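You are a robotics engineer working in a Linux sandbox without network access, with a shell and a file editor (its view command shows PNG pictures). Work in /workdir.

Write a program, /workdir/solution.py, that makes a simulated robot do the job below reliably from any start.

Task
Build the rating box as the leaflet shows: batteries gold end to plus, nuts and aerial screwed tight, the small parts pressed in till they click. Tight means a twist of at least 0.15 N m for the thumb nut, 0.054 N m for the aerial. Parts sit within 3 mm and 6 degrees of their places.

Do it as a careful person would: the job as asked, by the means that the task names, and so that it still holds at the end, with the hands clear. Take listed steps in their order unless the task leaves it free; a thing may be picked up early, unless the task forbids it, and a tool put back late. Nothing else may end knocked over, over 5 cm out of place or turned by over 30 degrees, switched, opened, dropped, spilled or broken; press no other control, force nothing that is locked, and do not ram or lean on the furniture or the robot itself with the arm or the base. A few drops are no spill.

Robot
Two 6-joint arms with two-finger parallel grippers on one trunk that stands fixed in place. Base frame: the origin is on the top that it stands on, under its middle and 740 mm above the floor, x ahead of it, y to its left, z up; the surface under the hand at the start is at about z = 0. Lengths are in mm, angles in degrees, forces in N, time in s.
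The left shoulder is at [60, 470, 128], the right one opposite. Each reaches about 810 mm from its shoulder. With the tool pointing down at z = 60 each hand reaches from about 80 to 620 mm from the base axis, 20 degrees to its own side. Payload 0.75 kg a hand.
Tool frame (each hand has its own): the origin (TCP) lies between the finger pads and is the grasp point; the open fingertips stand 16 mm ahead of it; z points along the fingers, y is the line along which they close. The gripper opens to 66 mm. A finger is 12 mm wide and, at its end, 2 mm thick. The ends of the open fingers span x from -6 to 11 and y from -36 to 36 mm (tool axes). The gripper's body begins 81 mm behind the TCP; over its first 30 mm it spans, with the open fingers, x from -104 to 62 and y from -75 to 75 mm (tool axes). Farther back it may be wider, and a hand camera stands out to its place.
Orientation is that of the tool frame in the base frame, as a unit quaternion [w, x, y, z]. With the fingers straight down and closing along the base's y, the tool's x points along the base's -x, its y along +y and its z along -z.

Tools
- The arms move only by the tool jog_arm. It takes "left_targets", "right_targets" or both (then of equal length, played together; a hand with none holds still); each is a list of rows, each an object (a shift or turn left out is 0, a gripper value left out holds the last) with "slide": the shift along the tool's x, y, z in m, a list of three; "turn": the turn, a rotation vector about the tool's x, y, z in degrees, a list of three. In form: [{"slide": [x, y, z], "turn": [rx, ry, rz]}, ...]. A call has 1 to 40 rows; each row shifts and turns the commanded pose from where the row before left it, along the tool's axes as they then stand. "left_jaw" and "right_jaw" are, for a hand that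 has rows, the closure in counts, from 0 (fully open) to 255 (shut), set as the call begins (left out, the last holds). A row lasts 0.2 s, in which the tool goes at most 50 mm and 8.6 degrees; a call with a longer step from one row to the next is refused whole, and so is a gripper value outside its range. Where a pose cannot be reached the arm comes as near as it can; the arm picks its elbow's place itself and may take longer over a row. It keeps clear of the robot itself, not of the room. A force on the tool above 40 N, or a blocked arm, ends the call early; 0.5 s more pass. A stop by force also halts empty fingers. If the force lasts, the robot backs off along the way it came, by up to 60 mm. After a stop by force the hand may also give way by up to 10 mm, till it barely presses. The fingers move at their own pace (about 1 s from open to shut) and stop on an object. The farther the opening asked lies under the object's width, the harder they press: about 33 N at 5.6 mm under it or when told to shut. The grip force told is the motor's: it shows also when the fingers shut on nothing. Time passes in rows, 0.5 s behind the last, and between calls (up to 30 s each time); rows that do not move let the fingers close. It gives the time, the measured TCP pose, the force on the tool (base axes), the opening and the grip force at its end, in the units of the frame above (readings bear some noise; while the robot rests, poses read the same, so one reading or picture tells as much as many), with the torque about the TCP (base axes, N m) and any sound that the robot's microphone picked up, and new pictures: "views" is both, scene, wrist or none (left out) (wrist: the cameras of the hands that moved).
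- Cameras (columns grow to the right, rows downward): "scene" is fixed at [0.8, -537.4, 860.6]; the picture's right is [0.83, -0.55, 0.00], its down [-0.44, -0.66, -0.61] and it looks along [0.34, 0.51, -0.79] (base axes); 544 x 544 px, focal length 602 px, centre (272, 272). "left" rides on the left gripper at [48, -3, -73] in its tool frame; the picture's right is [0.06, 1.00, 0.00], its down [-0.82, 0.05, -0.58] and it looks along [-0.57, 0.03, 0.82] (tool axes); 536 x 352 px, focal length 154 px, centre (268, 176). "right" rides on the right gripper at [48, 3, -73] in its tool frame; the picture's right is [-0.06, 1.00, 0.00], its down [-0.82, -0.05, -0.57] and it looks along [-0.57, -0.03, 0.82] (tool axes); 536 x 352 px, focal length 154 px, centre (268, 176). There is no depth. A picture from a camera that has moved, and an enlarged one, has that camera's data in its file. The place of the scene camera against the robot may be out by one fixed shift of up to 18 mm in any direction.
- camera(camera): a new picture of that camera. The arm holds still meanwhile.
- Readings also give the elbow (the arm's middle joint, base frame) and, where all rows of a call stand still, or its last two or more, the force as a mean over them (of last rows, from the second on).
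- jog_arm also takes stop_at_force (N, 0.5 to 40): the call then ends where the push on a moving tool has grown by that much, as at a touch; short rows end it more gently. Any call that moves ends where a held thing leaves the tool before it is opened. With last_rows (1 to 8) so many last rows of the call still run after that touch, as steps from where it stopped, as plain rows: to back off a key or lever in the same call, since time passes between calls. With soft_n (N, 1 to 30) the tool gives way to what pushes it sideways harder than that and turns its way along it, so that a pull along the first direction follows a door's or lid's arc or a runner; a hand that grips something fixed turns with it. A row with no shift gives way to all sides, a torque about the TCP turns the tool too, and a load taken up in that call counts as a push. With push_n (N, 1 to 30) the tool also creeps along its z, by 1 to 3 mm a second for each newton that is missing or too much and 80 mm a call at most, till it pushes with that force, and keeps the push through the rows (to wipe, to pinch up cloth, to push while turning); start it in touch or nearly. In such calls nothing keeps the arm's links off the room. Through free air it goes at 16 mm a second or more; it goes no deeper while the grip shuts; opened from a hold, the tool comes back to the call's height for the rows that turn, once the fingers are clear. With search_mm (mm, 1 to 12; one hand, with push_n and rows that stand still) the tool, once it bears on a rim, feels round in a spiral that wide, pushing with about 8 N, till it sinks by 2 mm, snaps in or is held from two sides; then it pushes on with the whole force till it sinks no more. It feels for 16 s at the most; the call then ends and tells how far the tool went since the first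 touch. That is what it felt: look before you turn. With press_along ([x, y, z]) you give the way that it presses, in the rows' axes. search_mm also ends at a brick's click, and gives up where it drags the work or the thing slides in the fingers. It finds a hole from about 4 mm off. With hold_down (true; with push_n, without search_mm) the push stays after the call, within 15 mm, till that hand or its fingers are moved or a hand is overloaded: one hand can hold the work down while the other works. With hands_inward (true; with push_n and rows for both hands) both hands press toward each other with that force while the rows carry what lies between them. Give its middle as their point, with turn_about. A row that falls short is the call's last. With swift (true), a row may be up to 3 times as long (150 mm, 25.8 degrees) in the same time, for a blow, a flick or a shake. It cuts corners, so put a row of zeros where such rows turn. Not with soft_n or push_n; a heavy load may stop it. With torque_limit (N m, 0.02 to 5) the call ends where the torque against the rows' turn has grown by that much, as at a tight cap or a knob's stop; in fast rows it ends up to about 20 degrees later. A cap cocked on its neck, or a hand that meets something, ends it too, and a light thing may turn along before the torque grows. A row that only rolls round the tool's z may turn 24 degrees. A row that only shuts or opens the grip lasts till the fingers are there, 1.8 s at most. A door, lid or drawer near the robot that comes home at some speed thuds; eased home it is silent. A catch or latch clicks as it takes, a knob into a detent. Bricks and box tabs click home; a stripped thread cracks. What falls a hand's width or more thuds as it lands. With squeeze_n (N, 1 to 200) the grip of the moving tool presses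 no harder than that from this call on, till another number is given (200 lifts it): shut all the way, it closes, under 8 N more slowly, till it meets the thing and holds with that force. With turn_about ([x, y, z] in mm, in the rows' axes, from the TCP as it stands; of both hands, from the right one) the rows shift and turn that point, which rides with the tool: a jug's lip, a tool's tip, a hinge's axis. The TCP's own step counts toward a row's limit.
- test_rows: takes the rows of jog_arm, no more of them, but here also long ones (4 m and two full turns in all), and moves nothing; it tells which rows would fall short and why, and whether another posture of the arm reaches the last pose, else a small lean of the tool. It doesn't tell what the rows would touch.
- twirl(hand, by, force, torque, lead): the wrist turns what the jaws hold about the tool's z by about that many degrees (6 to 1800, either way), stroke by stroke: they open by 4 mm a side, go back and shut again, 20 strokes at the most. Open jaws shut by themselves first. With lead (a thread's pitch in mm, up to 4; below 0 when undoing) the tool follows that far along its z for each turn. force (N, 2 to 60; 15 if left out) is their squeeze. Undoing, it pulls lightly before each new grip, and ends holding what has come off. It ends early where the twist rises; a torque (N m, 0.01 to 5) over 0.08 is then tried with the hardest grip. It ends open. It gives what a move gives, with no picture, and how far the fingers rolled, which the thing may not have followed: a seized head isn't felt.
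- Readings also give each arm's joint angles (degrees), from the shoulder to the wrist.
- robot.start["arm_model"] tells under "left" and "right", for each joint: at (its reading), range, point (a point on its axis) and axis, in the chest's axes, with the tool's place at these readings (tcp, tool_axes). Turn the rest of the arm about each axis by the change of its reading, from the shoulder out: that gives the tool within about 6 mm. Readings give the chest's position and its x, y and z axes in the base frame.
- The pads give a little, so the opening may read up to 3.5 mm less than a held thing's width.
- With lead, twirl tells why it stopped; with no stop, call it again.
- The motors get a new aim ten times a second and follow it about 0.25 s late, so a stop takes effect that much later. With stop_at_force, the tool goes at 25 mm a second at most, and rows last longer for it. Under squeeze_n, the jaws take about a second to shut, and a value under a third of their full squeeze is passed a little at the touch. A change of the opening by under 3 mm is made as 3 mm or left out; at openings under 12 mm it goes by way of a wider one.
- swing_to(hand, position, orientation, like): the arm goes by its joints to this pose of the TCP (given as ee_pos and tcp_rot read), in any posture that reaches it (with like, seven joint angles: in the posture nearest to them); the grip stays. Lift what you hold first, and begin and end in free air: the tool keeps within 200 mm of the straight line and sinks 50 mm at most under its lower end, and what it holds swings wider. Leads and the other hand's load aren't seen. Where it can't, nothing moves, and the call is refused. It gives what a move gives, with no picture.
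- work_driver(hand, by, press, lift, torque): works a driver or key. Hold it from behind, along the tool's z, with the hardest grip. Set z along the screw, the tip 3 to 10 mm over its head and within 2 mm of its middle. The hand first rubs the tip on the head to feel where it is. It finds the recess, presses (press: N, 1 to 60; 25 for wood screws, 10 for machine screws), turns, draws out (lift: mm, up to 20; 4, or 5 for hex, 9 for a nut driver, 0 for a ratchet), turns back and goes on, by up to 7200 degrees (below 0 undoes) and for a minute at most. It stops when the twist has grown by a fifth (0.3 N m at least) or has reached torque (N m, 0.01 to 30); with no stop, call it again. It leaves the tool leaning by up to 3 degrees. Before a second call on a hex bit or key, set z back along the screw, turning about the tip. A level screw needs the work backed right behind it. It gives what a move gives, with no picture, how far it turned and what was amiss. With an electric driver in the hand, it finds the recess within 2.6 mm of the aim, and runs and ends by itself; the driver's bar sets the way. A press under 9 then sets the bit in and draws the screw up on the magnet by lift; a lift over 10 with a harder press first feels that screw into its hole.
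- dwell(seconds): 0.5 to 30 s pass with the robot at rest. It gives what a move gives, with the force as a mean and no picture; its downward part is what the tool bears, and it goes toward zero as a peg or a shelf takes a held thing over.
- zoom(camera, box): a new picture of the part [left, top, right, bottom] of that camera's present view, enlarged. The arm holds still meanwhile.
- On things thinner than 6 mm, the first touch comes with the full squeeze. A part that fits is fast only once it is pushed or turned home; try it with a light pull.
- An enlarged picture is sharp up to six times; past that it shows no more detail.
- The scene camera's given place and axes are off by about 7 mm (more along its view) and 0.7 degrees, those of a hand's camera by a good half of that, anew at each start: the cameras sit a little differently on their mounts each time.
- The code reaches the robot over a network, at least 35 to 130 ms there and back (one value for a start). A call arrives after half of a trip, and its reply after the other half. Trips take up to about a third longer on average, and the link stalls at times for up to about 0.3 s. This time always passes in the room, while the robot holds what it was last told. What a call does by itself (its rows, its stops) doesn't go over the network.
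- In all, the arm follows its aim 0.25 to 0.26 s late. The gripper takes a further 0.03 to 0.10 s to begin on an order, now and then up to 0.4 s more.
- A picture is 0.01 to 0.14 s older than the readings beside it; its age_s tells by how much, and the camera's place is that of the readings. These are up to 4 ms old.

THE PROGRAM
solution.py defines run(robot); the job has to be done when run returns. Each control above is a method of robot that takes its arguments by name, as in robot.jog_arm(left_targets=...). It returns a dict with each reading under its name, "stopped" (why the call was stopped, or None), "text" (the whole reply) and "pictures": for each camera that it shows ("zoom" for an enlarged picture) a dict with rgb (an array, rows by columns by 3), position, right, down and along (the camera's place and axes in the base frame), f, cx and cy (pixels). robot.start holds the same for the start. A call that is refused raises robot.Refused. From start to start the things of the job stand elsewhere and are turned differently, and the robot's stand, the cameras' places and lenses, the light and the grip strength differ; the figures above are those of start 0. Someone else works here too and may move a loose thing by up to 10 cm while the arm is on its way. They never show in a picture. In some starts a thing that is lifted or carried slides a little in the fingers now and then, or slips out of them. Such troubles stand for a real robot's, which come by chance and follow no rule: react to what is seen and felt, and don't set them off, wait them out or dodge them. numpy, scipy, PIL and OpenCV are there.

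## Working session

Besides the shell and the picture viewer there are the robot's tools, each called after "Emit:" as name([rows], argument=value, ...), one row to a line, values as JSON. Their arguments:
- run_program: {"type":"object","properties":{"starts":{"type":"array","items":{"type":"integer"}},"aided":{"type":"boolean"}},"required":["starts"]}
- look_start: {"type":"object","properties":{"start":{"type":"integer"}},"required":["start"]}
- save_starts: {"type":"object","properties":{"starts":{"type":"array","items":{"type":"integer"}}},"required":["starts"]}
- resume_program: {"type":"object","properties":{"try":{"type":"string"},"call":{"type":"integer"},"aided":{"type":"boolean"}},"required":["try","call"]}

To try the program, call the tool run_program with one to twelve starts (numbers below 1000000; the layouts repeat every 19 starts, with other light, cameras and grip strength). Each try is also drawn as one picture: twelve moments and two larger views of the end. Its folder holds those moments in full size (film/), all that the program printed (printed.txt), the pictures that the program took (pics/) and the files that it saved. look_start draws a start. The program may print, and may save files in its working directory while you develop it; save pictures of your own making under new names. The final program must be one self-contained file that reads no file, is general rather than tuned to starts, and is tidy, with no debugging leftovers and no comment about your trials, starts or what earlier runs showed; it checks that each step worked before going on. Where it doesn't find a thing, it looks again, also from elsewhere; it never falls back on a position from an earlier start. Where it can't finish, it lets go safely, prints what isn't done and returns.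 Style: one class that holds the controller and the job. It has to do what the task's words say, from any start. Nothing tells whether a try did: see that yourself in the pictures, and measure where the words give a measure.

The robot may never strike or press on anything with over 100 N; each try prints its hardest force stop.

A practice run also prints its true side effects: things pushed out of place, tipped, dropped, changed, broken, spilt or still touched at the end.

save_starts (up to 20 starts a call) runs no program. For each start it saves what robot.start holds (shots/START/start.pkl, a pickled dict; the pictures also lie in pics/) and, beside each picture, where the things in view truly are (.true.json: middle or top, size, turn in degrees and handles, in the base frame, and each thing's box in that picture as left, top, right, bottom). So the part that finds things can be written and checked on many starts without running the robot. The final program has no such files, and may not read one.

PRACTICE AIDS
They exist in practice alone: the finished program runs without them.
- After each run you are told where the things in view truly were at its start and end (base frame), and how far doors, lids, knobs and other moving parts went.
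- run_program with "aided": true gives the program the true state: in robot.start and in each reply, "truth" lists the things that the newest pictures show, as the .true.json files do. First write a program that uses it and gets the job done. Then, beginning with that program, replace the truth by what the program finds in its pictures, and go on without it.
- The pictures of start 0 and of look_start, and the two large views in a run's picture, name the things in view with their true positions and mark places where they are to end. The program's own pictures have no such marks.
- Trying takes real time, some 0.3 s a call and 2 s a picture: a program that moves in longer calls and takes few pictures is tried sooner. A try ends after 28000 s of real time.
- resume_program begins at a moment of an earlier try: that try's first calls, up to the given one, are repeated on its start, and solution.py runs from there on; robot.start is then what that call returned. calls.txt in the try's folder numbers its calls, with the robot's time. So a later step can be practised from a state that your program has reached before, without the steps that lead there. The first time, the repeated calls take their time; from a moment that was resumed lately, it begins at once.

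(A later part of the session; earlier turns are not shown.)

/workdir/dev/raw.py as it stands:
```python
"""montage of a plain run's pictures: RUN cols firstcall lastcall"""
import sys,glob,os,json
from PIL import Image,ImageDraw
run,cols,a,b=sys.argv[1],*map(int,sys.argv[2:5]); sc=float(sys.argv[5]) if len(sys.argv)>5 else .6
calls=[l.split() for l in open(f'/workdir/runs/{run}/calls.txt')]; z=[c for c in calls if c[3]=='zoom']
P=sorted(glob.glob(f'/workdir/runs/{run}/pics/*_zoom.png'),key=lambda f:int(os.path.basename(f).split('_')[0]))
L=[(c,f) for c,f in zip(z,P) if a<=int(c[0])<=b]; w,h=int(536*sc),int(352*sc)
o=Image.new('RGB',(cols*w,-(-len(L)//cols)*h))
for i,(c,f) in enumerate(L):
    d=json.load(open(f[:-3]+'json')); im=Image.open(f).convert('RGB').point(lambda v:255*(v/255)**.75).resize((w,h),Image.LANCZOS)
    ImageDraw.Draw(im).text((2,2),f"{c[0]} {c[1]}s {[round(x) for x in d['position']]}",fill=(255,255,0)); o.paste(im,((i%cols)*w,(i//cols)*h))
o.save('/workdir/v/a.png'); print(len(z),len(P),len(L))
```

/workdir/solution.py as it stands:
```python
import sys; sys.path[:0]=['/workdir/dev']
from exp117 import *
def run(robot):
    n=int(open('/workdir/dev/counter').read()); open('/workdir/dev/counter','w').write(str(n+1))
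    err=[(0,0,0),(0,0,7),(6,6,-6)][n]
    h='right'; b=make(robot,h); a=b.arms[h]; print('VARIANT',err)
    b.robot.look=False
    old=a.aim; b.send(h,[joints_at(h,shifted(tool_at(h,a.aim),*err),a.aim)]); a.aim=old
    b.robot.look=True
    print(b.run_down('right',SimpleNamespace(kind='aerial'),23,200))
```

Emit:
resume_program(try="077_start117", call=694, aided=true)

```text
start 117: the program ran to its end; ended at 1649 s after 13 calls; force stops 0; side effects: none; picture: runs/089_start117/film.png
truly, at the start (base frame, mm): rating box chassis middle [315.0, 88.0, 33.0], turned -88.0 degrees; circuit board middle [178.0, 341.0, 22.0], turned -75.0 degrees; rating box hood middle [408.0, -7.0, 28.0], turned -92.0 degrees; battery middle [430.0, 322.0, 15.0], turned -77.0 degrees; battery middle [479.0, 334.0, 15.0], turned -77.0 degrees; radio module middle [266.0, 311.0, 8.0], turned 0.0 degrees; buzzer middle [258.0, -146.0, 8.0], turned -137.0 degrees; thumb nut middle [310.0, -130.0, 9.0], turned 48.0 degrees; thumb nut middle [160.0, 122.0, 9.0], turned 67.0 degrees; red push button middle [140.0, -239.0, 12.0], turned -126.0 degrees; orange push button middle [473.0, -240.0, 12.0], turned 63.0 degrees; yellow push button middle [385.0, -293.0, 12.0], turned 105.0 degrees; green push button middle [220.0, 68.0, 12.0], turned -22.0 degrees; blue push button middle [135.0, -46.0, 12.0], turned 28.0 degrees; volume knob middle [133.0, -169.0, 9.0], turned -47.0 degrees; lamp lens middle [149.0, 61.0, 10.0], turned 150.0 degrees
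truly, at the end (base frame, mm): rating box chassis middle [312.0, 90.0, 33.0], turned -87.0 degrees; rating box hood middle [312.0, 89.0, 37.0], turned -87.0 degrees; thumb nut middle [319.0, -62.0, 62.0], turned 4.0 degrees; thumb nut middle [305.0, 241.0, 62.0], turned 55.0 degrees; red push button middle [312.0, 163.0, 54.0], turned 142.0 degrees; orange push button middle [314.0, 128.0, 54.0], turned -155.0 degrees; yellow push button middle [315.0, 93.0, 54.0], turned 93.0 degrees; green push button middle [317.0, 58.0, 54.0], turned -20.0 degrees; blue push button middle [319.0, 23.0, 54.0], turned 15.0 degrees; volume knob middle [310.0, 202.0, 62.0], turned -45.0 degrees; lamp lens middle [320.0, -9.0, 58.0], turned -43.0 degrees; aerial middle [321.0, -33.0, 93.0], turned -147.0 degrees; aerial holder middle [316.0, -221.0, 6.0], turned -109.0 degrees; board rest middle [178.0, 341.0, 9.0], turned -75.0 degrees; module holder middle [205.0, 200.0, 6.0], turned -90.0 degrees; rating box leaflet middle [610.0, 32.0, 133.0], turned -85.0 degrees
0.9] [324.1, -37.8, 92.9] [-0.2  0.2  5. ]
VARIANT (6, 6, -6)
2 slide [-8.3 -1.9  6. ] turn [0. 0. 0.] -> [324.2, -37.4, 92.9] F [-7.4, -13.9, 15.4] Tz -0.05 op 13.6 None None [('chassis', [312.0, 90.0, 33.0], 0, -87.0), ('aerial', [321.0, -32.0, 93.0], 0, -178.0)]
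3 slide [ 0.3  0.1 -1.9] turn [ 0.   0.9 -0.1] -> [324.4, -37.1, 92.8] F [-8.3, -13.8, 12.3] Tz -0.03 op 13.6 None None [('chassis', [312.0, 90.0, 33.0], 0, -87.0), ('aerial', [321.0, -32.0, 93.0], 0, -177.0)]
4 slide [11.  -0.7  4. ] turn [0.  2.8 0.1] -> [324.5, -37.3, 92.8] F [1.1, 3.7, 11.3] Tz -0.01 op 13.6 None None [('chassis', [312.0, 90.0, 33.0], 0, -87.0), ('aerial', [321.0, -32.0, 93.0], 0, -177.0)]
21 slide [0 0 0] turn [  0.   0. 110.] -> [324.8, -39.6, 92.6] F [-1.4, -0.9, 10.3] Tz 0.04 op 13.6 None None [('chassis', [312.0, 90.0, 33.0], 0, -87.0), ('aerial', [321.0, -32.0, 93.0], 0, 74.0)]
3 slide [  1.2   3.2 -11.8] turn [-1.5  0.6  0. ] -> [324.9, -39.6, 92.6] F [-1.3, -0.7, 2.1] Tz 0.04 op 13.6 None None [('chassis', [312.0, 90.0, 33.0], 0, -87.0), ('aerial', [321.0, -32.0, 93.0], 0, 73.0)]
2 slide [-0.  -0.   0.3] turn [ 0. -0. -0.] -> [325.3, -39.8, 92.4] F [0.1, 0.0, 0.9] Tz 0.02 op 23.4 None None [('chassis', [312.0, 90.0, 33.0], 0, -87.0), ('aerial', [321.0, -32.0, 93.0], 0, 73.0)]
12 slide [0 0 0] turn [   0.     0.  -219.2] -> [324.8, -41.7, 90.8] F [-1.9, -2.6, -0.6] Tz -0.03 op 23.4 None None [('chassis', [312.0, 90.0, 33.0], 0, -87.0), ('aerial', [321.0, -32.0, 93.0], 0, 73.0)]
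39 slide [0 0 0] turn [  0.   0. 220.] -> [323.1, -37.8, 90.0] F [-0.5, 0.7, 1.2] Tz 0.01 op 13.6 None None [('chassis', [312.0, 90.0, 33.0], 0, -87.0), ('aerial', [321.0, -33.0, 93.0], 0, -147.0)]
2 slide [0.  0.  0.6] turn [-0. -0. -0.] -> [323.1, -38.8, 90.3] F [-0.7, -1.9, 0.2] Tz 0.02 op 23.4 None None [('chassis', [312.0, 90.0, 33.0], 0, -87.0), ('aerial', [321.0, -33.0, 93.0], 0, -147.0)]
13 slide [0 0 0] turn [   0.     0.  -220.5] -> [324.1, -40.0, 88.8] F [-1.1, -1.0, 0.3] Tz -0.05 op 23.4 None None [('chassis', [312.0, 90.0, 33.0], 0, -87.0), ('aerial', [321.0, -33.0, 93.0], 0, -147.0)]
3 slide [0 0 0] turn [0 0 0] -> [324.3, -40.2, 88.8] F [0.4, 0.8, -0.3] Tz -0.02 op 23.4 None None [('chassis', [312.0, 90.0, 33.0], 0, -87.0), ('aerial', [321.0, -33.0, 93.0], 0, -147.0)]
7 slide [0 0 0] turn [  0.   0. 110.] -> [324.6, -40.0, 88.7] F [-0.6, 0.4, 0.0] Tz 0.0 op 23.4 None None [('chassis', [312.0, 90.0, 33.0], 0, -87.0), ('aerial', [321.0, -33.0, 93.0], 0, -147.0)]
329.72147183570223
```

```bash
cd /workdir && cp box.py solution.py && cp box.py /tmp/box_090.py && python -c "import solution" && awk 'length>140' solution.py | wc -l; awk '{ if (length>m) m=length } END {print m}' solution.py; grep -n -E "open\(|pickle|/workdir|truth|import " solution.py
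```

```text
9
151
2:import functools
3:import itertools
4:import math
5:from types import SimpleNamespace
7:import cv2
8:import numpy as np
9:from scipy.linalg import block_diag
10:from scipy.spatial.transform import Rotation
```

Emit:
run_program(starts=[124,125,126,127,129,130,131,132,133,134,136,147])

```text
start 124: the program ran to its end; ended at 2084 s after 842 calls; force stops 0; side effects: none; picture: runs/090_start124/film.png
truly, at the start (base frame, mm): rating box chassis middle [360.0, -35.0, 33.0], turned -95.0 degrees; circuit board middle [228.0, 239.0, 22.0], turned -108.0 degrees; rating box hood middle [511.0, -85.0, 28.0], turned -89.0 degrees; battery middle [389.0, 202.0, 15.0], turned -59.0 degrees; battery middle [432.0, 228.0, 15.0], turned -59.0 degrees; radio module middle [525.0, 114.0, 8.0], turned -43.0 degrees; buzzer middle [235.0, -88.0, 8.0], turned 102.0 degrees; thumb nut middle [191.0, -180.0, 9.0], turned 117.0 degrees; thumb nut middle [263.0, -149.0, 9.0], turned -154.0 degrees; red push button middle [122.0, -274.0, 12.0], turned -114.0 degrees; orange push button middle [321.0, -445.0, 12.0], turned -177.0 degrees; yellow push button middle [498.0, -367.0, 12.0], turned 129.0 degrees; green push button middle [275.0, -391.0, 12.0], turned 45.0 degrees; blue push button middle [555.0, -402.0, 12.0], turned -106.0 degrees; volume knob middle [253.0, -340.0, 9.0], turned -153.0 degrees; lamp lens middle [381.0, -384.0, 10.0], turned -159.0 degrees
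truly, at the end (base frame, mm): rating box chassis middle [358.0, -35.0, 33.0], turned -95.0 degrees; rating box hood middle [358.0, -35.0, 37.0], turned -95.0 degrees; battery middle [368.0, 73.0, 21.0], turned -96.0 degrees; battery middle [362.0, 9.0, 21.0], turned -95.0 degrees; radio module middle [354.0, -71.0, 31.0], turned -96.0 degrees; thumb nut middle [344.0, -186.0, 62.0], turned 78.0 degrees; thumb nut middle [372.0, 117.0, 62.0], turned -81.0 degrees; red push button middle [368.0, 38.0, 54.0], turned -71.0 degrees; orange push button middle [365.0, 3.0, 54.0], turned 179.0 degrees; yellow push button middle [362.0, -32.0, 54.0], turned -175.0 degrees; green push button middle [359.0, -67.0, 54.0], turned 133.0 degrees; blue push button middle [356.0, -101.0, 54.0], turned -54.0 degrees; volume knob middle [372.0, 77.0, 62.0], turned 145.0 degrees; lamp lens middle [353.0, -133.0, 58.0], turned 151.0 degrees; aerial middle [351.0, -157.0, 90.0], turned 179.0 degrees; board rest middle [228.0, 239.0, 9.0], turned -108.0 degrees
red: the red is not where it was
The rating box is built.

start 125: the program ran to its end; ended at 1599 s after 710 calls; force stops 0; side effects: none; picture: runs/090_start125/film.png
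truly, at the start (base frame, mm): rating box chassis middle [312.0, -77.0, 33.0], turned -92.0 degrees; circuit board middle [135.0, 97.0, 22.0], turned -105.0 degrees; rating box hood middle [440.0, -80.0, 28.0], turned -90.0 degrees; battery middle [350.0, 158.0, 15.0], turned -100.0 degrees; battery middle [399.0, 149.0, 15.0], turned -100.0 degrees; radio module middle [196.0, -64.0, 8.0], turned -127.0 degrees; buzzer middle [191.0, 256.0, 8.0], turned 149.0 degrees; thumb nut middle [385.0, 39.0, 9.0], turned -64.0 degrees; thumb nut middle [311.0, -388.0, 9.0], turned 63.0 degrees; red push button middle [346.0, -316.0, 12.0], turned -64.0 degrees; orange push button middle [571.0, -345.0, 12.0], turned -116.0 degrees; yellow push button middle [425.0, -387.0, 12.0], turned -123.0 degrees; green push button middle [269.0, -498.0, 12.0], turned 176.0 degrees; blue push button middle [212.0, -184.0, 12.0], turned 95.0 degrees; volume knob middle [217.0, -446.0, 9.0], turned -30.0 degrees; lamp lens middle [119.0, -230.0, 10.0], turned 79.0 degrees
truly, at the end (base frame, mm): rating box chassis middle [311.0, -77.0, 33.0], turned -92.0 degrees; rating box hood middle [311.0, -78.0, 37.0], turned -92.0 degrees; battery middle [315.0, 31.0, 21.0], turned -92.0 degrees; battery middle [313.0, -33.0, 22.0], turned -93.0 degrees; thumb nut middle [316.0, 75.0, 62.0], turned -152.0 degrees; thumb nut middle [306.0, -229.0, 62.0], turned 100.0 degrees; red push button middle [317.0, -4.0, 54.0], turned -37.0 degrees; orange push button middle [316.0, -39.0, 54.0], turned -38.0 degrees; yellow push button middle [315.0, -74.0, 54.0], turned -71.0 degrees; green push button middle [314.0, -109.0, 54.0], turned -95.0 degrees; blue push button middle [312.0, -144.0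, 54.0], turned 108.0 degrees; volume knob middle [318.0, 35.0, 62.0], turned 173.0 degrees; lamp lens middle [311.0, -176.0, 58.0], turned 42.0 degrees; aerial middle [310.0, -200.0, 90.0], turned -150.0 degrees; aerial holder middle [246.0, -339.0, 6.0], turned -65.0 degrees; cell cradle middle [371.0, 153.0, 5.0], turned -99.0 degrees
lens: the right hand missed the lens
The rating box is built.

start 126: the program ran to its end; ended at 1636 s after 689 calls; force stops 0; side effects: none; picture: runs/090_start126/film.png
truly, at the start (base frame, mm): rating box chassis middle [354.0, 19.0, 33.0], turned -94.0 degrees; circuit board middle [182.0, 265.0, 22.0], turned -107.0 degrees; rating box hood middle [459.0, 56.0, 28.0], turned -89.0 degrees; battery middle [372.0, 340.0, 15.0], turned -104.0 degrees; battery middle [421.0, 328.0, 15.0], turned -104.0 degrees; radio module middle [323.0, 267.0, 8.0], turned 176.0 degrees; buzzer middle [208.0, 403.0, 8.0], turned -110.0 degrees; thumb nut middle [170.0, 57.0, 9.0], turned 75.0 degrees; thumb nut middle [243.0, 43.0, 9.0], turned -140.0 degrees; red push button middle [197.0, -128.0, 12.0], turned -40.0 degrees; orange push button middle [534.0, -307.0, 12.0], turned -98.0 degrees; yellow push button middle [452.0, -302.0, 12.0], turned -165.0 degrees; green push button middle [428.0, -200.0, 12.0], turned 46.0 degrees; blue push button middle [310.0, -309.0, 12.0], turned -169.0 degrees; volume knob middle [237.0, -338.0, 9.0], turned 46.0 degrees; lamp lens middle [246.0, -2.0, 10.0], turned 5.0 degrees
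truly, at the end (base frame, mm): rating box chassis middle [353.0, 16.0, 33.0], turned -95.0 degrees; rating box hood middle [353.0, 16.0, 37.0], turned -95.0 degrees; battery middle [357.0, 60.0, 21.0], turned -95.0 degrees; battery middle [362.0, 124.0, 21.0], turned -95.0 degrees; radio module middle [350.0, -20.0, 31.0], turned -95.0 degrees; buzzer middle [346.0, -72.0, 31.0], turned 5.0 degrees; thumb nut middle [340.0, -135.0, 62.0], turned 42.0 degrees; thumb nut middle [366.0, 168.0, 62.0], turned -134.0 degrees; red push button middle [363.0, 90.0, 54.0], turned -46.0 degrees; orange push button middle [360.0, 55.0, 54.0], turned -41.0 degrees; yellow push button middle [357.0, 20.0, 54.0], turned -128.0 degrees; green push button middle [354.0, -15.0, 54.0], turned 72.0 degrees; blue push button middle [351.0, -50.0, 54.0], turned -127.0 degrees; volume knob middle [366.0, 129.0, 62.0], turned -34.0 degrees; lamp lens middle [348.0, -82.0, 58.0], turned 127.0 degrees; aerial middle [346.0, -105.0, 90.0], turned -177.0 degrees
The rating box is built.

start 127: the program ran to its end; ended at 1578 s after 675 calls; force stops 0; side effects: none; picture: runs/090_start127/film.png
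truly, at the start (base frame, mm): rating box chassis middle [273.0, 67.0, 33.0], turned -91.0 degrees; circuit board middle [192.0, 282.0, 22.0], turned -94.0 degrees; rating box hood middle [414.0, -116.0, 28.0], turned 98.0 degrees; battery middle [364.0, 313.0, 15.0], turned -84.0 degrees; battery middle [414.0, 317.0, 15.0], turned -84.0 degrees; radio module middle [132.0, -113.0, 8.0], turned 94.0 degrees; buzzer middle [199.0, -122.0, 8.0], turned 164.0 degrees; thumb nut middle [171.0, 46.0, 9.0], turned 106.0 degrees; thumb nut middle [99.0, -180.0, 9.0], turned -36.0 degrees; red push button middle [191.0, -16.0, 12.0], turned -104.0 degrees; orange push button middle [289.0, -273.0, 12.0], turned -14.0 degrees; yellow push button middle [299.0, -215.0, 12.0], turned 173.0 degrees; green push button middle [427.0, 94.0, 12.0], turned 147.0 degrees; blue push button middle [216.0, -298.0, 12.0], turned 29.0 degrees; volume knob middle [203.0, 150.0, 9.0], turned -162.0 degrees; lamp lens middle [351.0, -50.0, 10.0], turned 2.0 degrees
truly, at the end (base frame, mm): rating box chassis middle [272.0, 68.0, 33.0], turned -91.0 degrees; rating box hood middle [273.0, 68.0, 37.0], turned -91.0 degrees; battery middle [275.0, 176.0, 21.0], turned -91.0 degrees; battery middle [273.0, 112.0, 21.0], turned -92.0 degrees; thumb nut middle [276.0, 220.0, 62.0], turned 126.0 degrees; thumb nut middle [269.0, -84.0, 62.0], turned -92.0 degrees; red push button middle [278.0, 142.0, 54.0], turned -151.0 degrees; orange push button middle [277.0, 107.0, 54.0], turned -47.0 degrees; yellow push button middle [277.0, 72.0, 54.0], turned -163.0 degrees; green push button middle [276.0, 37.0, 54.0], turned 159.0 degrees; blue push button middle [275.0, 2.0, 54.0], turned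 60.0 degrees; volume knob middle [279.0, 181.0, 62.0], turned 150.0 degrees; lamp lens middle [274.0, -30.0, 58.0], turned 168.0 degrees; aerial middle [274.0, -54.0, 90.0], turned -155.0 degrees; board rest middle [192.0, 282.0, 9.0], turned -94.0 degrees; cell cradle middle [387.0, 315.0, 5.0], turned -85.0 degrees
The rating box is built.

start 129: the program ran to its end; ended at 2008 s after 803 calls; force stops 1, the hardest at 40 N; side effects: none; picture: runs/090_start129/film.png
truly, at the start (base frame, mm): rating box chassis middle [340.0, -32.0, 33.0], turned 92.0 degrees; circuit board middle [247.0, 323.0, 22.0], turned -69.0 degrees; rating box hood middle [440.0, 70.0, 28.0], turned -90.0 degrees; battery middle [326.0, 287.0, 15.0], turned -95.0 degrees; battery middle [375.0, 283.0, 15.0], turned -95.0 degrees; radio module middle [474.0, 340.0, 8.0], turned 121.0 degrees; buzzer middle [497.0, 38.0, 8.0], turned -8.0 degrees; thumb nut middle [90.0, -51.0, 9.0], turned 145.0 degrees; thumb nut middle [139.0, 268.0, 9.0], turned -11.0 degrees; red push button middle [504.0, -170.0, 12.0], turned -60.0 degrees; orange push button middle [259.0, -126.0, 12.0], turned -83.0 degrees; yellow push button middle [149.0, -157.0, 12.0], turned 68.0 degrees; green push button middle [394.0, -284.0, 12.0], turned -178.0 degrees; blue push button middle [206.0, 15.0, 12.0], turned 53.0 degrees; volume knob middle [153.0, -300.0, 9.0], turned -134.0 degrees; lamp lens middle [217.0, 113.0, 10.0], turned 177.0 degrees
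truly, at the end (base frame, mm): rating box chassis middle [338.0, -35.0, 33.0], turned 92.0 degrees; circuit board middle [336.0, 25.0, 24.0], turned 92.0 degrees; rating box hood middle [338.0, -36.0, 37.0], turned 91.0 degrees; battery middle [339.0, -79.0, 21.0], turned 92.0 degrees; battery middle [341.0, -143.0, 21.0], turned 93.0 degrees; buzzer middle [335.0, 53.0, 31.0], turned -66.0 degrees; thumb nut middle [342.0, -187.0, 62.0], turned -154.0 degrees; thumb nut middle [334.0, 117.0, 62.0], turned -6.0 degrees; red push button middle [336.0, -110.0, 54.0], turned -1.0 degrees; orange push button middle [335.0, -75.0, 54.0], turned -4.0 degrees; yellow push button middle [334.0, -40.0, 54.0], turned 69.0 degrees; green push button middle [333.0, -5.0, 54.0], turned -130.0 degrees; blue push button middle [332.0, 30.0, 54.0], turned 51.0 degrees; volume knob middle [337.0, -149.0, 62.0], turned -136.0 degrees; lamp lens middle [331.0, 62.0, 58.0], turned -101.0 degrees; aerial middle [331.0, 86.0, 90.0], turned -149.0 degrees
The rating box is built.

start 130: the program ran to its end; ended at 1573 s after 679 calls; force stops 0; side effects: none; picture: runs/090_start130/film.png
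truly, at the start (base frame, mm): rating box chassis middle [265.0, 20.0, 33.0], turned -90.0 degrees; circuit board middle [167.0, 269.0, 22.0], turned -61.0 degrees; rating box hood middle [379.0, -244.0, 28.0], turned 91.0 degrees; battery middle [399.0, 282.0, 15.0], turned -68.0 degrees; battery middle [446.0, 300.0, 15.0], turned -68.0 degrees; radio module middle [362.0, -20.0, 8.0], turned -154.0 degrees; buzzer middle [274.0, 296.0, 8.0], turned -129.0 degrees; thumb nut middle [194.0, 27.0, 9.0], turned 48.0 degrees; thumb nut middle [185.0, -101.0, 9.0], turned -171.0 degrees; red push button middle [111.0, -239.0, 12.0], turned 150.0 degrees; orange push button middle [273.0, -309.0, 12.0], turned -16.0 degrees; yellow push button middle [166.0, -260.0, 12.0], turned -116.0 degrees; green push button middle [304.0, -244.0, 12.0], turned 48.0 degrees; blue push button middle [205.0, -190.0, 12.0], turned -49.0 degrees; volume knob middle [427.0, 84.0, 9.0], turned 142.0 degrees; lamp lens middle [146.0, -9.0, 10.0], turned -58.0 degrees
truly, at the end (base frame, mm): rating box chassis middle [265.0, 19.0, 33.0], turned -90.0 degrees; rating box hood middle [264.0, 19.0, 37.0], turned -90.0 degrees; battery middle [265.0, 127.0, 21.0], turned -90.0 degrees; battery middle [265.0, 63.0, 21.0], turned -91.0 degrees; radio module middle [264.0, -17.0, 32.0], turned -90.0 degrees; buzzer middle [264.0, -69.0, 31.0], turned 142.0 degrees; thumb nut middle [266.0, 171.0, 62.0], turned -33.0 degrees; thumb nut middle [264.0, -133.0, 62.0], turned -121.0 degrees; red push button middle [269.0, 93.0, 54.0], turned -156.0 degrees; orange push button middle [269.0, 58.0, 54.0], turned 74.0 degrees; yellow push button middle [268.0, 23.0, 54.0], turned -100.0 degrees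; green push button middle [268.0, -12.0, 54.0], turned 75.0 degrees; blue push button middle [268.0, -47.0, 54.0], turned 10.0 degrees; volume knob middle [269.0, 132.0, 62.0], turned -130.0 degrees; lamp lens middle [268.0, -79.0, 58.0], turned 164.0 degrees; aerial middle [268.0, -103.0, 90.0], turned -156.0 degrees
red: the red is not where it was
The rating box is built.

start 131: the program ran to its end; ended at 1848 s after 771 calls; force stops 0; side effects: none; picture: runs/090_start131/film.png
truly, at the start (base frame, mm): rating box chassis middle [359.0, 139.0, 33.0], turned -101.0 degrees; circuit board middle [275.0, 411.0, 22.0], turned -77.0 degrees; rating box hood middle [480.0, 79.0, 28.0], turned -90.0 degrees; battery middle [391.0, 404.0, 15.0], turned -83.0 degrees; battery middle [440.0, 410.0, 15.0], turned -83.0 degrees; radio module middle [201.0, 344.0, 8.0], turned -122.0 degrees; buzzer middle [296.0, 509.0, 8.0], turned 62.0 degrees; thumb nut middle [202.0, -117.0, 9.0], turned 92.0 degrees; thumb nut middle [338.0, 378.0, 9.0], turned -90.0 degrees; red push button middle [188.0, -328.0, 12.0], turned -113.0 degrees; orange push button middle [561.0, -127.0, 12.0], turned -121.0 degrees; yellow push button middle [247.0, -236.0, 12.0], turned 115.0 degrees; green push button middle [395.0, -293.0, 12.0], turned 128.0 degrees; blue push button middle [180.0, -47.0, 12.0], turned 79.0 degrees; volume knob middle [271.0, -162.0, 9.0], turned 141.0 degrees; lamp lens middle [247.0, 86.0, 10.0], turned -68.0 degrees
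truly, at the end (base frame, mm): rating box chassis middle [356.0, 140.0, 33.0], turned -100.0 degrees; circuit board middle [346.0, 82.0, 24.0], turned -100.0 degrees; rating box hood middle [355.0, 140.0, 37.0], turned -100.0 degrees; battery middle [375.0, 246.0, 21.0], turned -100.0 degrees; battery middle [363.0, 183.0, 21.0], turned -100.0 degrees; radio module middle [350.0, 106.0, 32.0], turned 79.0 degrees; buzzer middle [341.0, 54.0, 31.0], turned -8.0 degrees; thumb nut middle [329.0, -9.0, 62.0], turned 61.0 degrees; thumb nut middle [382.0, 290.0, 62.0], turned -119.0 degrees; red push button middle [372.0, 212.0, 54.0], turned 163.0 degrees; orange push button middle [366.0, 177.0, 54.0], turned -75.0 degrees; yellow push button middle [360.0, 143.0, 54.0], turned -174.0 degrees; green push button middle [354.0, 109.0, 54.0], turned -93.0 degrees; blue push button middle [348.0, 74.0, 54.0], turned 52.0 degrees; volume knob middle [379.0, 250.0, 62.0], turned 123.0 degrees; lamp lens middle [342.0, 43.0, 58.0], turned 105.0 degrees
The rating box is built.

start 132: the program ran to its end; ended at 1729 s after 724 calls; force stops 0; side effects: none; picture: runs/090_start132/film.png
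truly, at the start (base frame, mm): rating box chassis middle [361.0, -28.0, 33.0], turned 97.0 degrees; circuit board middle [174.0, 254.0, 22.0], turned -88.0 degrees; rating box hood middle [481.0, 40.0, 28.0], turned -91.0 degrees; battery middle [461.0, 303.0, 15.0], turned -67.0 degrees; battery middle [507.0, 323.0, 15.0], turned -67.0 degrees; radio module middle [250.0, -88.0, 8.0], turned -166.0 degrees; buzzer middle [269.0, 313.0, 8.0], turned 88.0 degrees; thumb nut middle [335.0, 267.0, 9.0], turned 45.0 degrees; thumb nut middle [422.0, -248.0, 9.0], turned 172.0 degrees; red push button middle [540.0, -329.0, 12.0], turned -34.0 degrees; orange push button middle [92.0, -71.0, 12.0], turned -177.0 degrees; yellow push button middle [256.0, -324.0, 12.0], turned 149.0 degrees; green push button middle [490.0, -213.0, 12.0], turned -99.0 degrees; blue push button middle [165.0, 32.0, 12.0], turned 157.0 degrees; volume knob middle [131.0, -256.0, 9.0], turned -146.0 degrees; lamp lens middle [368.0, -466.0, 10.0], turned 179.0 degrees
truly, at the end (base frame, mm): rating box chassis middle [361.0, -28.0, 33.0], turned 96.0 degrees; rating box hood middle [361.0, -29.0, 37.0], turned 96.0 degrees; battery middle [373.0, -135.0, 21.0], turned 96.0 degrees; radio module middle [357.0, 9.0, 31.0], turned 96.0 degrees; buzzer middle [351.0, 60.0, 31.0], turned 81.0 degrees; thumb nut middle [344.0, 123.0, 62.0], turned 3.0 degrees; thumb nut middle [378.0, -179.0, 62.0], turned -117.0 degrees; red push button middle [365.0, -103.0, 54.0], turned 21.0 degrees; orange push button middle [362.0, -68.0, 54.0], turned -49.0 degrees; yellow push button middle [358.0, -33.0, 54.0], turned -161.0 degrees; green push button middle [354.0, 2.0, 54.0], turned -33.0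 degrees; blue push button middle [350.0, 37.0, 54.0], turned 167.0 degrees; volume knob middle [370.0, -141.0, 62.0], turned -154.0 degrees; lamp lens middle [346.0, 68.0, 58.0], turned 8.0 degrees; aerial middle [344.0, 92.0, 90.0], turned -139.0 degrees; board rest middle [174.0, 254.0, 9.0], turned -89.0 degrees
The rating box is built.

start 133: the program ran to its end; ended at 1811 s after 827 calls; force stops 0; side effects: none; picture: runs/090_start133/film.png
truly, at the start (base frame, mm): rating box chassis middle [363.0, 20.0, 33.0], turned -83.0 degrees; circuit board middle [309.0, 278.0, 22.0], turned -78.0 degrees; rating box hood middle [491.0, 26.0, 28.0], turned -88.0 degrees; battery middle [385.0, 309.0, 15.0], turned -77.0 degrees; battery middle [434.0, 320.0, 15.0], turned -77.0 degrees; radio module middle [129.0, 310.0, 8.0], turned -27.0 degrees; buzzer middle [198.0, 73.0, 8.0], turned -68.0 degrees; thumb nut middle [132.0, 98.0, 9.0], turned 162.0 degrees; thumb nut middle [186.0, 240.0, 9.0], turned -13.0 degrees; red push button middle [260.0, -108.0, 12.0], turned -95.0 degrees; orange push button middle [515.0, -377.0, 12.0], turned 170.0 degrees; yellow push button middle [415.0, -296.0, 12.0], turned 139.0 degrees; green push button middle [222.0, -285.0, 12.0], turned 146.0 degrees; blue push button middle [436.0, -383.0, 12.0], turned 160.0 degrees; volume knob middle [228.0, -176.0, 9.0], turned -62.0 degrees; lamp lens middle [249.0, 43.0, 10.0], turned -14.0 degrees
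truly, at the end (base frame, mm): rating box chassis middle [361.0, 19.0, 33.0], turned -83.0 degrees; circuit board middle [368.0, -41.0, 24.0], turned -83.0 degrees; rating box hood middle [361.0, 19.0, 37.0], turned -83.0 degrees; battery middle [348.0, 126.0, 21.0], turned -84.0 degrees; buzzer middle [371.0, -69.0, 31.0], turned -91.0 degrees; thumb nut middle [379.0, -132.0, 62.0], turned -127.0 degrees; thumb nut middle [343.0, 170.0, 62.0], turned -23.0 degrees; red push button middle [356.0, 93.0, 54.0], turned -90.0 degrees; orange push button middle [360.0, 59.0, 54.0], turned -154.0 degrees; yellow push button middle [365.0, 24.0, 54.0], turned -175.0 degrees; green push button middle [369.0, -11.0, 54.0], turned -97.0 degrees; blue push button middle [373.0, -46.0, 54.0], turned -102.0 degrees; volume knob middle [351.0, 132.0, 62.0], turned -92.0 degrees; lamp lens middle [377.0, -77.0, 58.0], turned 126.0 degrees; aerial middle [380.0, -101.0, 90.0], turned -170.0 degrees; board rest middle [309.0, 278.0, 9.0], turned -78.0 degrees
The rating box is built.

start 134: the program ran to its end; ended at 2052 s after 837 calls; force stops 0; side effects: none; picture: runs/090_start134/film.png
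truly, at the start (base frame, mm): rating box chassis middle [321.0, -67.0, 33.0], turned -92.0 degrees; circuit board middle [206.0, 241.0, 22.0], turned -110.0 degrees; rating box hood middle [423.0, -17.0, 28.0], turned -92.0 degrees; battery middle [361.0, 235.0, 15.0], turned -116.0 degrees; battery middle [406.0, 213.0, 15.0], turned -116.0 degrees; radio module middle [489.0, 126.0, 8.0], turned -164.0 degrees; buzzer middle [241.0, 7.0, 8.0], turned 63.0 degrees; thumb nut middle [87.0, -34.0, 9.0], turned -54.0 degrees; thumb nut middle [178.0, 0.0, 9.0], turned -150.0 degrees; red push button middle [247.0, -376.0, 12.0], turned 155.0 degrees; orange push button middle [189.0, -159.0, 12.0], turned 32.0 degrees; yellow push button middle [204.0, -102.0, 12.0], turned 133.0 degrees; green push button middle [348.0, -508.0, 12.0], turned 175.0 degrees; blue push button middle [468.0, -226.0, 12.0], turned -8.0 degrees; volume knob middle [418.0, -228.0, 9.0], turned -152.0 degrees; lamp lens middle [276.0, -475.0, 10.0], turned 166.0 degrees
truly, at the end (base frame, mm): rating box chassis middle [315.0, -69.0, 33.0], turned -94.0 degrees; rating box hood middle [315.0, -69.0, 37.0], turned -94.0 degrees; battery middle [318.0, -25.0, 21.0], turned -94.0 degrees; battery middle [322.0, 39.0, 21.0], turned -94.0 degrees; radio module middle [313.0, -105.0, 31.0], turned -94.0 degrees; thumb nut middle [306.0, -220.0, 62.0], turned 160.0 degrees; thumb nut middle [325.0, 83.0, 62.0], turned -165.0 degrees; red push button middle [324.0, 4.0, 54.0], turned 104.0 degrees; orange push button middle [321.0, -31.0, 54.0], turned 31.0 degrees; yellow push button middle [319.0, -65.0, 54.0], turned 126.0 degrees; green push button middle [317.0, -100.0, 54.0], turned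 -117.0 degrees; blue push button middle [315.0, -135.0, 54.0], turned -86.0 degrees; volume knob middle [326.0, 43.0, 62.0], turned -96.0 degrees; lamp lens middle [313.0, -167.0, 58.0], turned -140.0 degrees; aerial middle [311.0, -191.0, 90.0], turned 169.0 degrees; aerial holder middle [212.0, -294.0, 6.0], turned -101.0 degrees
nut: the nut slipped out of the fingers
The rating box is built.

start 136: the program ran to its end; ended at 1756 s after 754 calls; force stops 0; side effects: none; picture: runs/090_start136/film.png
truly, at the start (base frame, mm): rating box chassis middle [315.0, 88.0, 33.0], turned -88.0 degrees; circuit board middle [178.0, 341.0, 22.0], turned -75.0 degrees; rating box hood middle [408.0, -7.0, 28.0], turned -92.0 degrees; battery middle [430.0, 322.0, 15.0], turned -77.0 degrees; battery middle [479.0, 334.0, 15.0], turned -77.0 degrees; radio module middle [266.0, 311.0, 8.0], turned 0.0 degrees; buzzer middle [258.0, -146.0, 8.0], turned -137.0 degrees; thumb nut middle [310.0, -130.0, 9.0], turned 48.0 degrees; thumb nut middle [160.0, 122.0, 9.0], turned 67.0 degrees; red push button middle [140.0, -239.0, 12.0], turned -126.0 degrees; orange push button middle [473.0, -240.0, 12.0], turned 63.0 degrees; yellow push button middle [385.0, -293.0, 12.0], turned 105.0 degrees; green push button middle [220.0, 68.0, 12.0], turned -22.0 degrees; blue push button middle [135.0, -46.0, 12.0], turned 28.0 degrees; volume knob middle [133.0, -169.0, 9.0], turned -47.0 degrees; lamp lens middle [149.0, 61.0, 10.0], turned 150.0 degrees
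truly, at the end (base frame, mm): rating box chassis middle [312.0, 90.0, 33.0], turned -87.0 degrees; circuit board middle [316.0, 29.0, 24.0], turned -87.0 degrees; rating box hood middle [312.0, 90.0, 37.0], turned -87.0 degrees; radio module middle [315.0, 53.0, 31.0], turned 93.0 degrees; buzzer middle [317.0, 1.0, 31.0], turned -112.0 degrees; thumb nut middle [320.0, -62.0, 62.0], turned 6.0 degrees; thumb nut middle [305.0, 242.0, 62.0], turned 61.0 degrees; red push button middle [313.0, 164.0, 54.0], turned 138.0 degrees; orange push button middle [315.0, 129.0, 54.0], turned -166.0 degrees; yellow push button middle [316.0, 95.0, 54.0], turned 94.0 degrees; green push button middle [318.0, 60.0, 54.0], turned -17.0 degrees; blue push button middle [320.0, 25.0, 54.0], turned 30.0 degrees; volume knob middle [311.0, 203.0, 62.0], turned -46.0 degrees; lamp lens middle [321.0, -7.0, 58.0], turned -42.0 degrees; aerial middle [322.0, -31.0, 91.0], turned 178.0 degrees; board rest middle [178.0, 341.0, 9.0], turned -75.0 degrees
The rating box is built.

start 147: the program ran to its end; ended at 2217 s after 890 calls; force stops 0; side effects: none; picture: runs/090_start147/film.png
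truly, at the start (base frame, mm): rating box chassis middle [362.0, 137.0, 33.0], turned -88.0 degrees; circuit board middle [207.0, 428.0, 22.0], turned -95.0 degrees; rating box hood middle [485.0, 165.0, 28.0], turned 89.0 degrees; battery middle [426.0, 419.0, 15.0], turned -119.0 degrees; battery middle [470.0, 395.0, 15.0], turned -119.0 degrees; radio module middle [191.0, 107.0, 8.0], turned 126.0 degrees; buzzer middle [109.0, 41.0, 8.0], turned -12.0 degrees; thumb nut middle [85.0, 182.0, 9.0], turned -146.0 degrees; thumb nut middle [250.0, 17.0, 9.0], turned -140.0 degrees; red push button middle [208.0, -289.0, 12.0], turned -73.0 degrees; orange push button middle [384.0, -112.0, 12.0], turned 6.0 degrees; yellow push button middle [538.0, -166.0, 12.0], turned -146.0 degrees; green push button middle [466.0, -160.0, 12.0], turned -98.0 degrees; blue push button middle [326.0, -80.0, 12.0], turned 165.0 degrees; volume knob middle [105.0, -61.0, 9.0], turned 140.0 degrees; lamp lens middle [273.0, -51.0, 10.0], turned 105.0 degrees
truly, at the end (base frame, mm): rating box chassis middle [359.0, 138.0, 33.0], turned -88.0 degrees; circuit board middle [361.0, 79.0, 24.0], turned -88.0 degrees; rating box hood middle [359.0, 138.0, 37.0], turned -88.0 degrees; battery middle [356.0, 246.0, 22.0], turned -88.0 degrees; battery middle [358.0, 182.0, 22.0], turned -88.0 degrees; radio module middle [360.0, 102.0, 32.0], turned 92.0 degrees; thumb nut middle [354.0, 290.0, 62.0], turned -104.0 degrees; thumb nut middle [364.0, -14.0, 62.0], turned -177.0 degrees; red push button middle [360.0, 212.0, 54.0], turned -43.0 degrees; orange push button middle [361.0, 178.0, 54.0], turned 39.0 degrees; yellow push button middle [363.0, 143.0, 54.0], turned -164.0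 degrees; green push button middle [364.0, 108.0, 54.0], turned -13.0 degrees; blue push button middle [365.0, 73.0, 54.0], turned -170.0 degrees; volume knob middle [359.0, 251.0, 62.0], turned 168.0 degrees; lamp lens middle [366.0, 41.0, 58.0], turned 138.0 degrees; aerial middle [367.0, 17.0, 90.0], turned -20.0 degrees
orange: the orange is not where it was
The rating box is built.
```

```bash
cd /workdir && cmp solution.py /tmp/box_090.py && python dev/raw.py 090_start131 3 715 771 .8; cat runs/090_start129/printed.txt; ls runs/090_start129
```

```text
141 141 6
The rating box is built.
calls.txt
film
film.png
pics
printed.txt
solution.py
```

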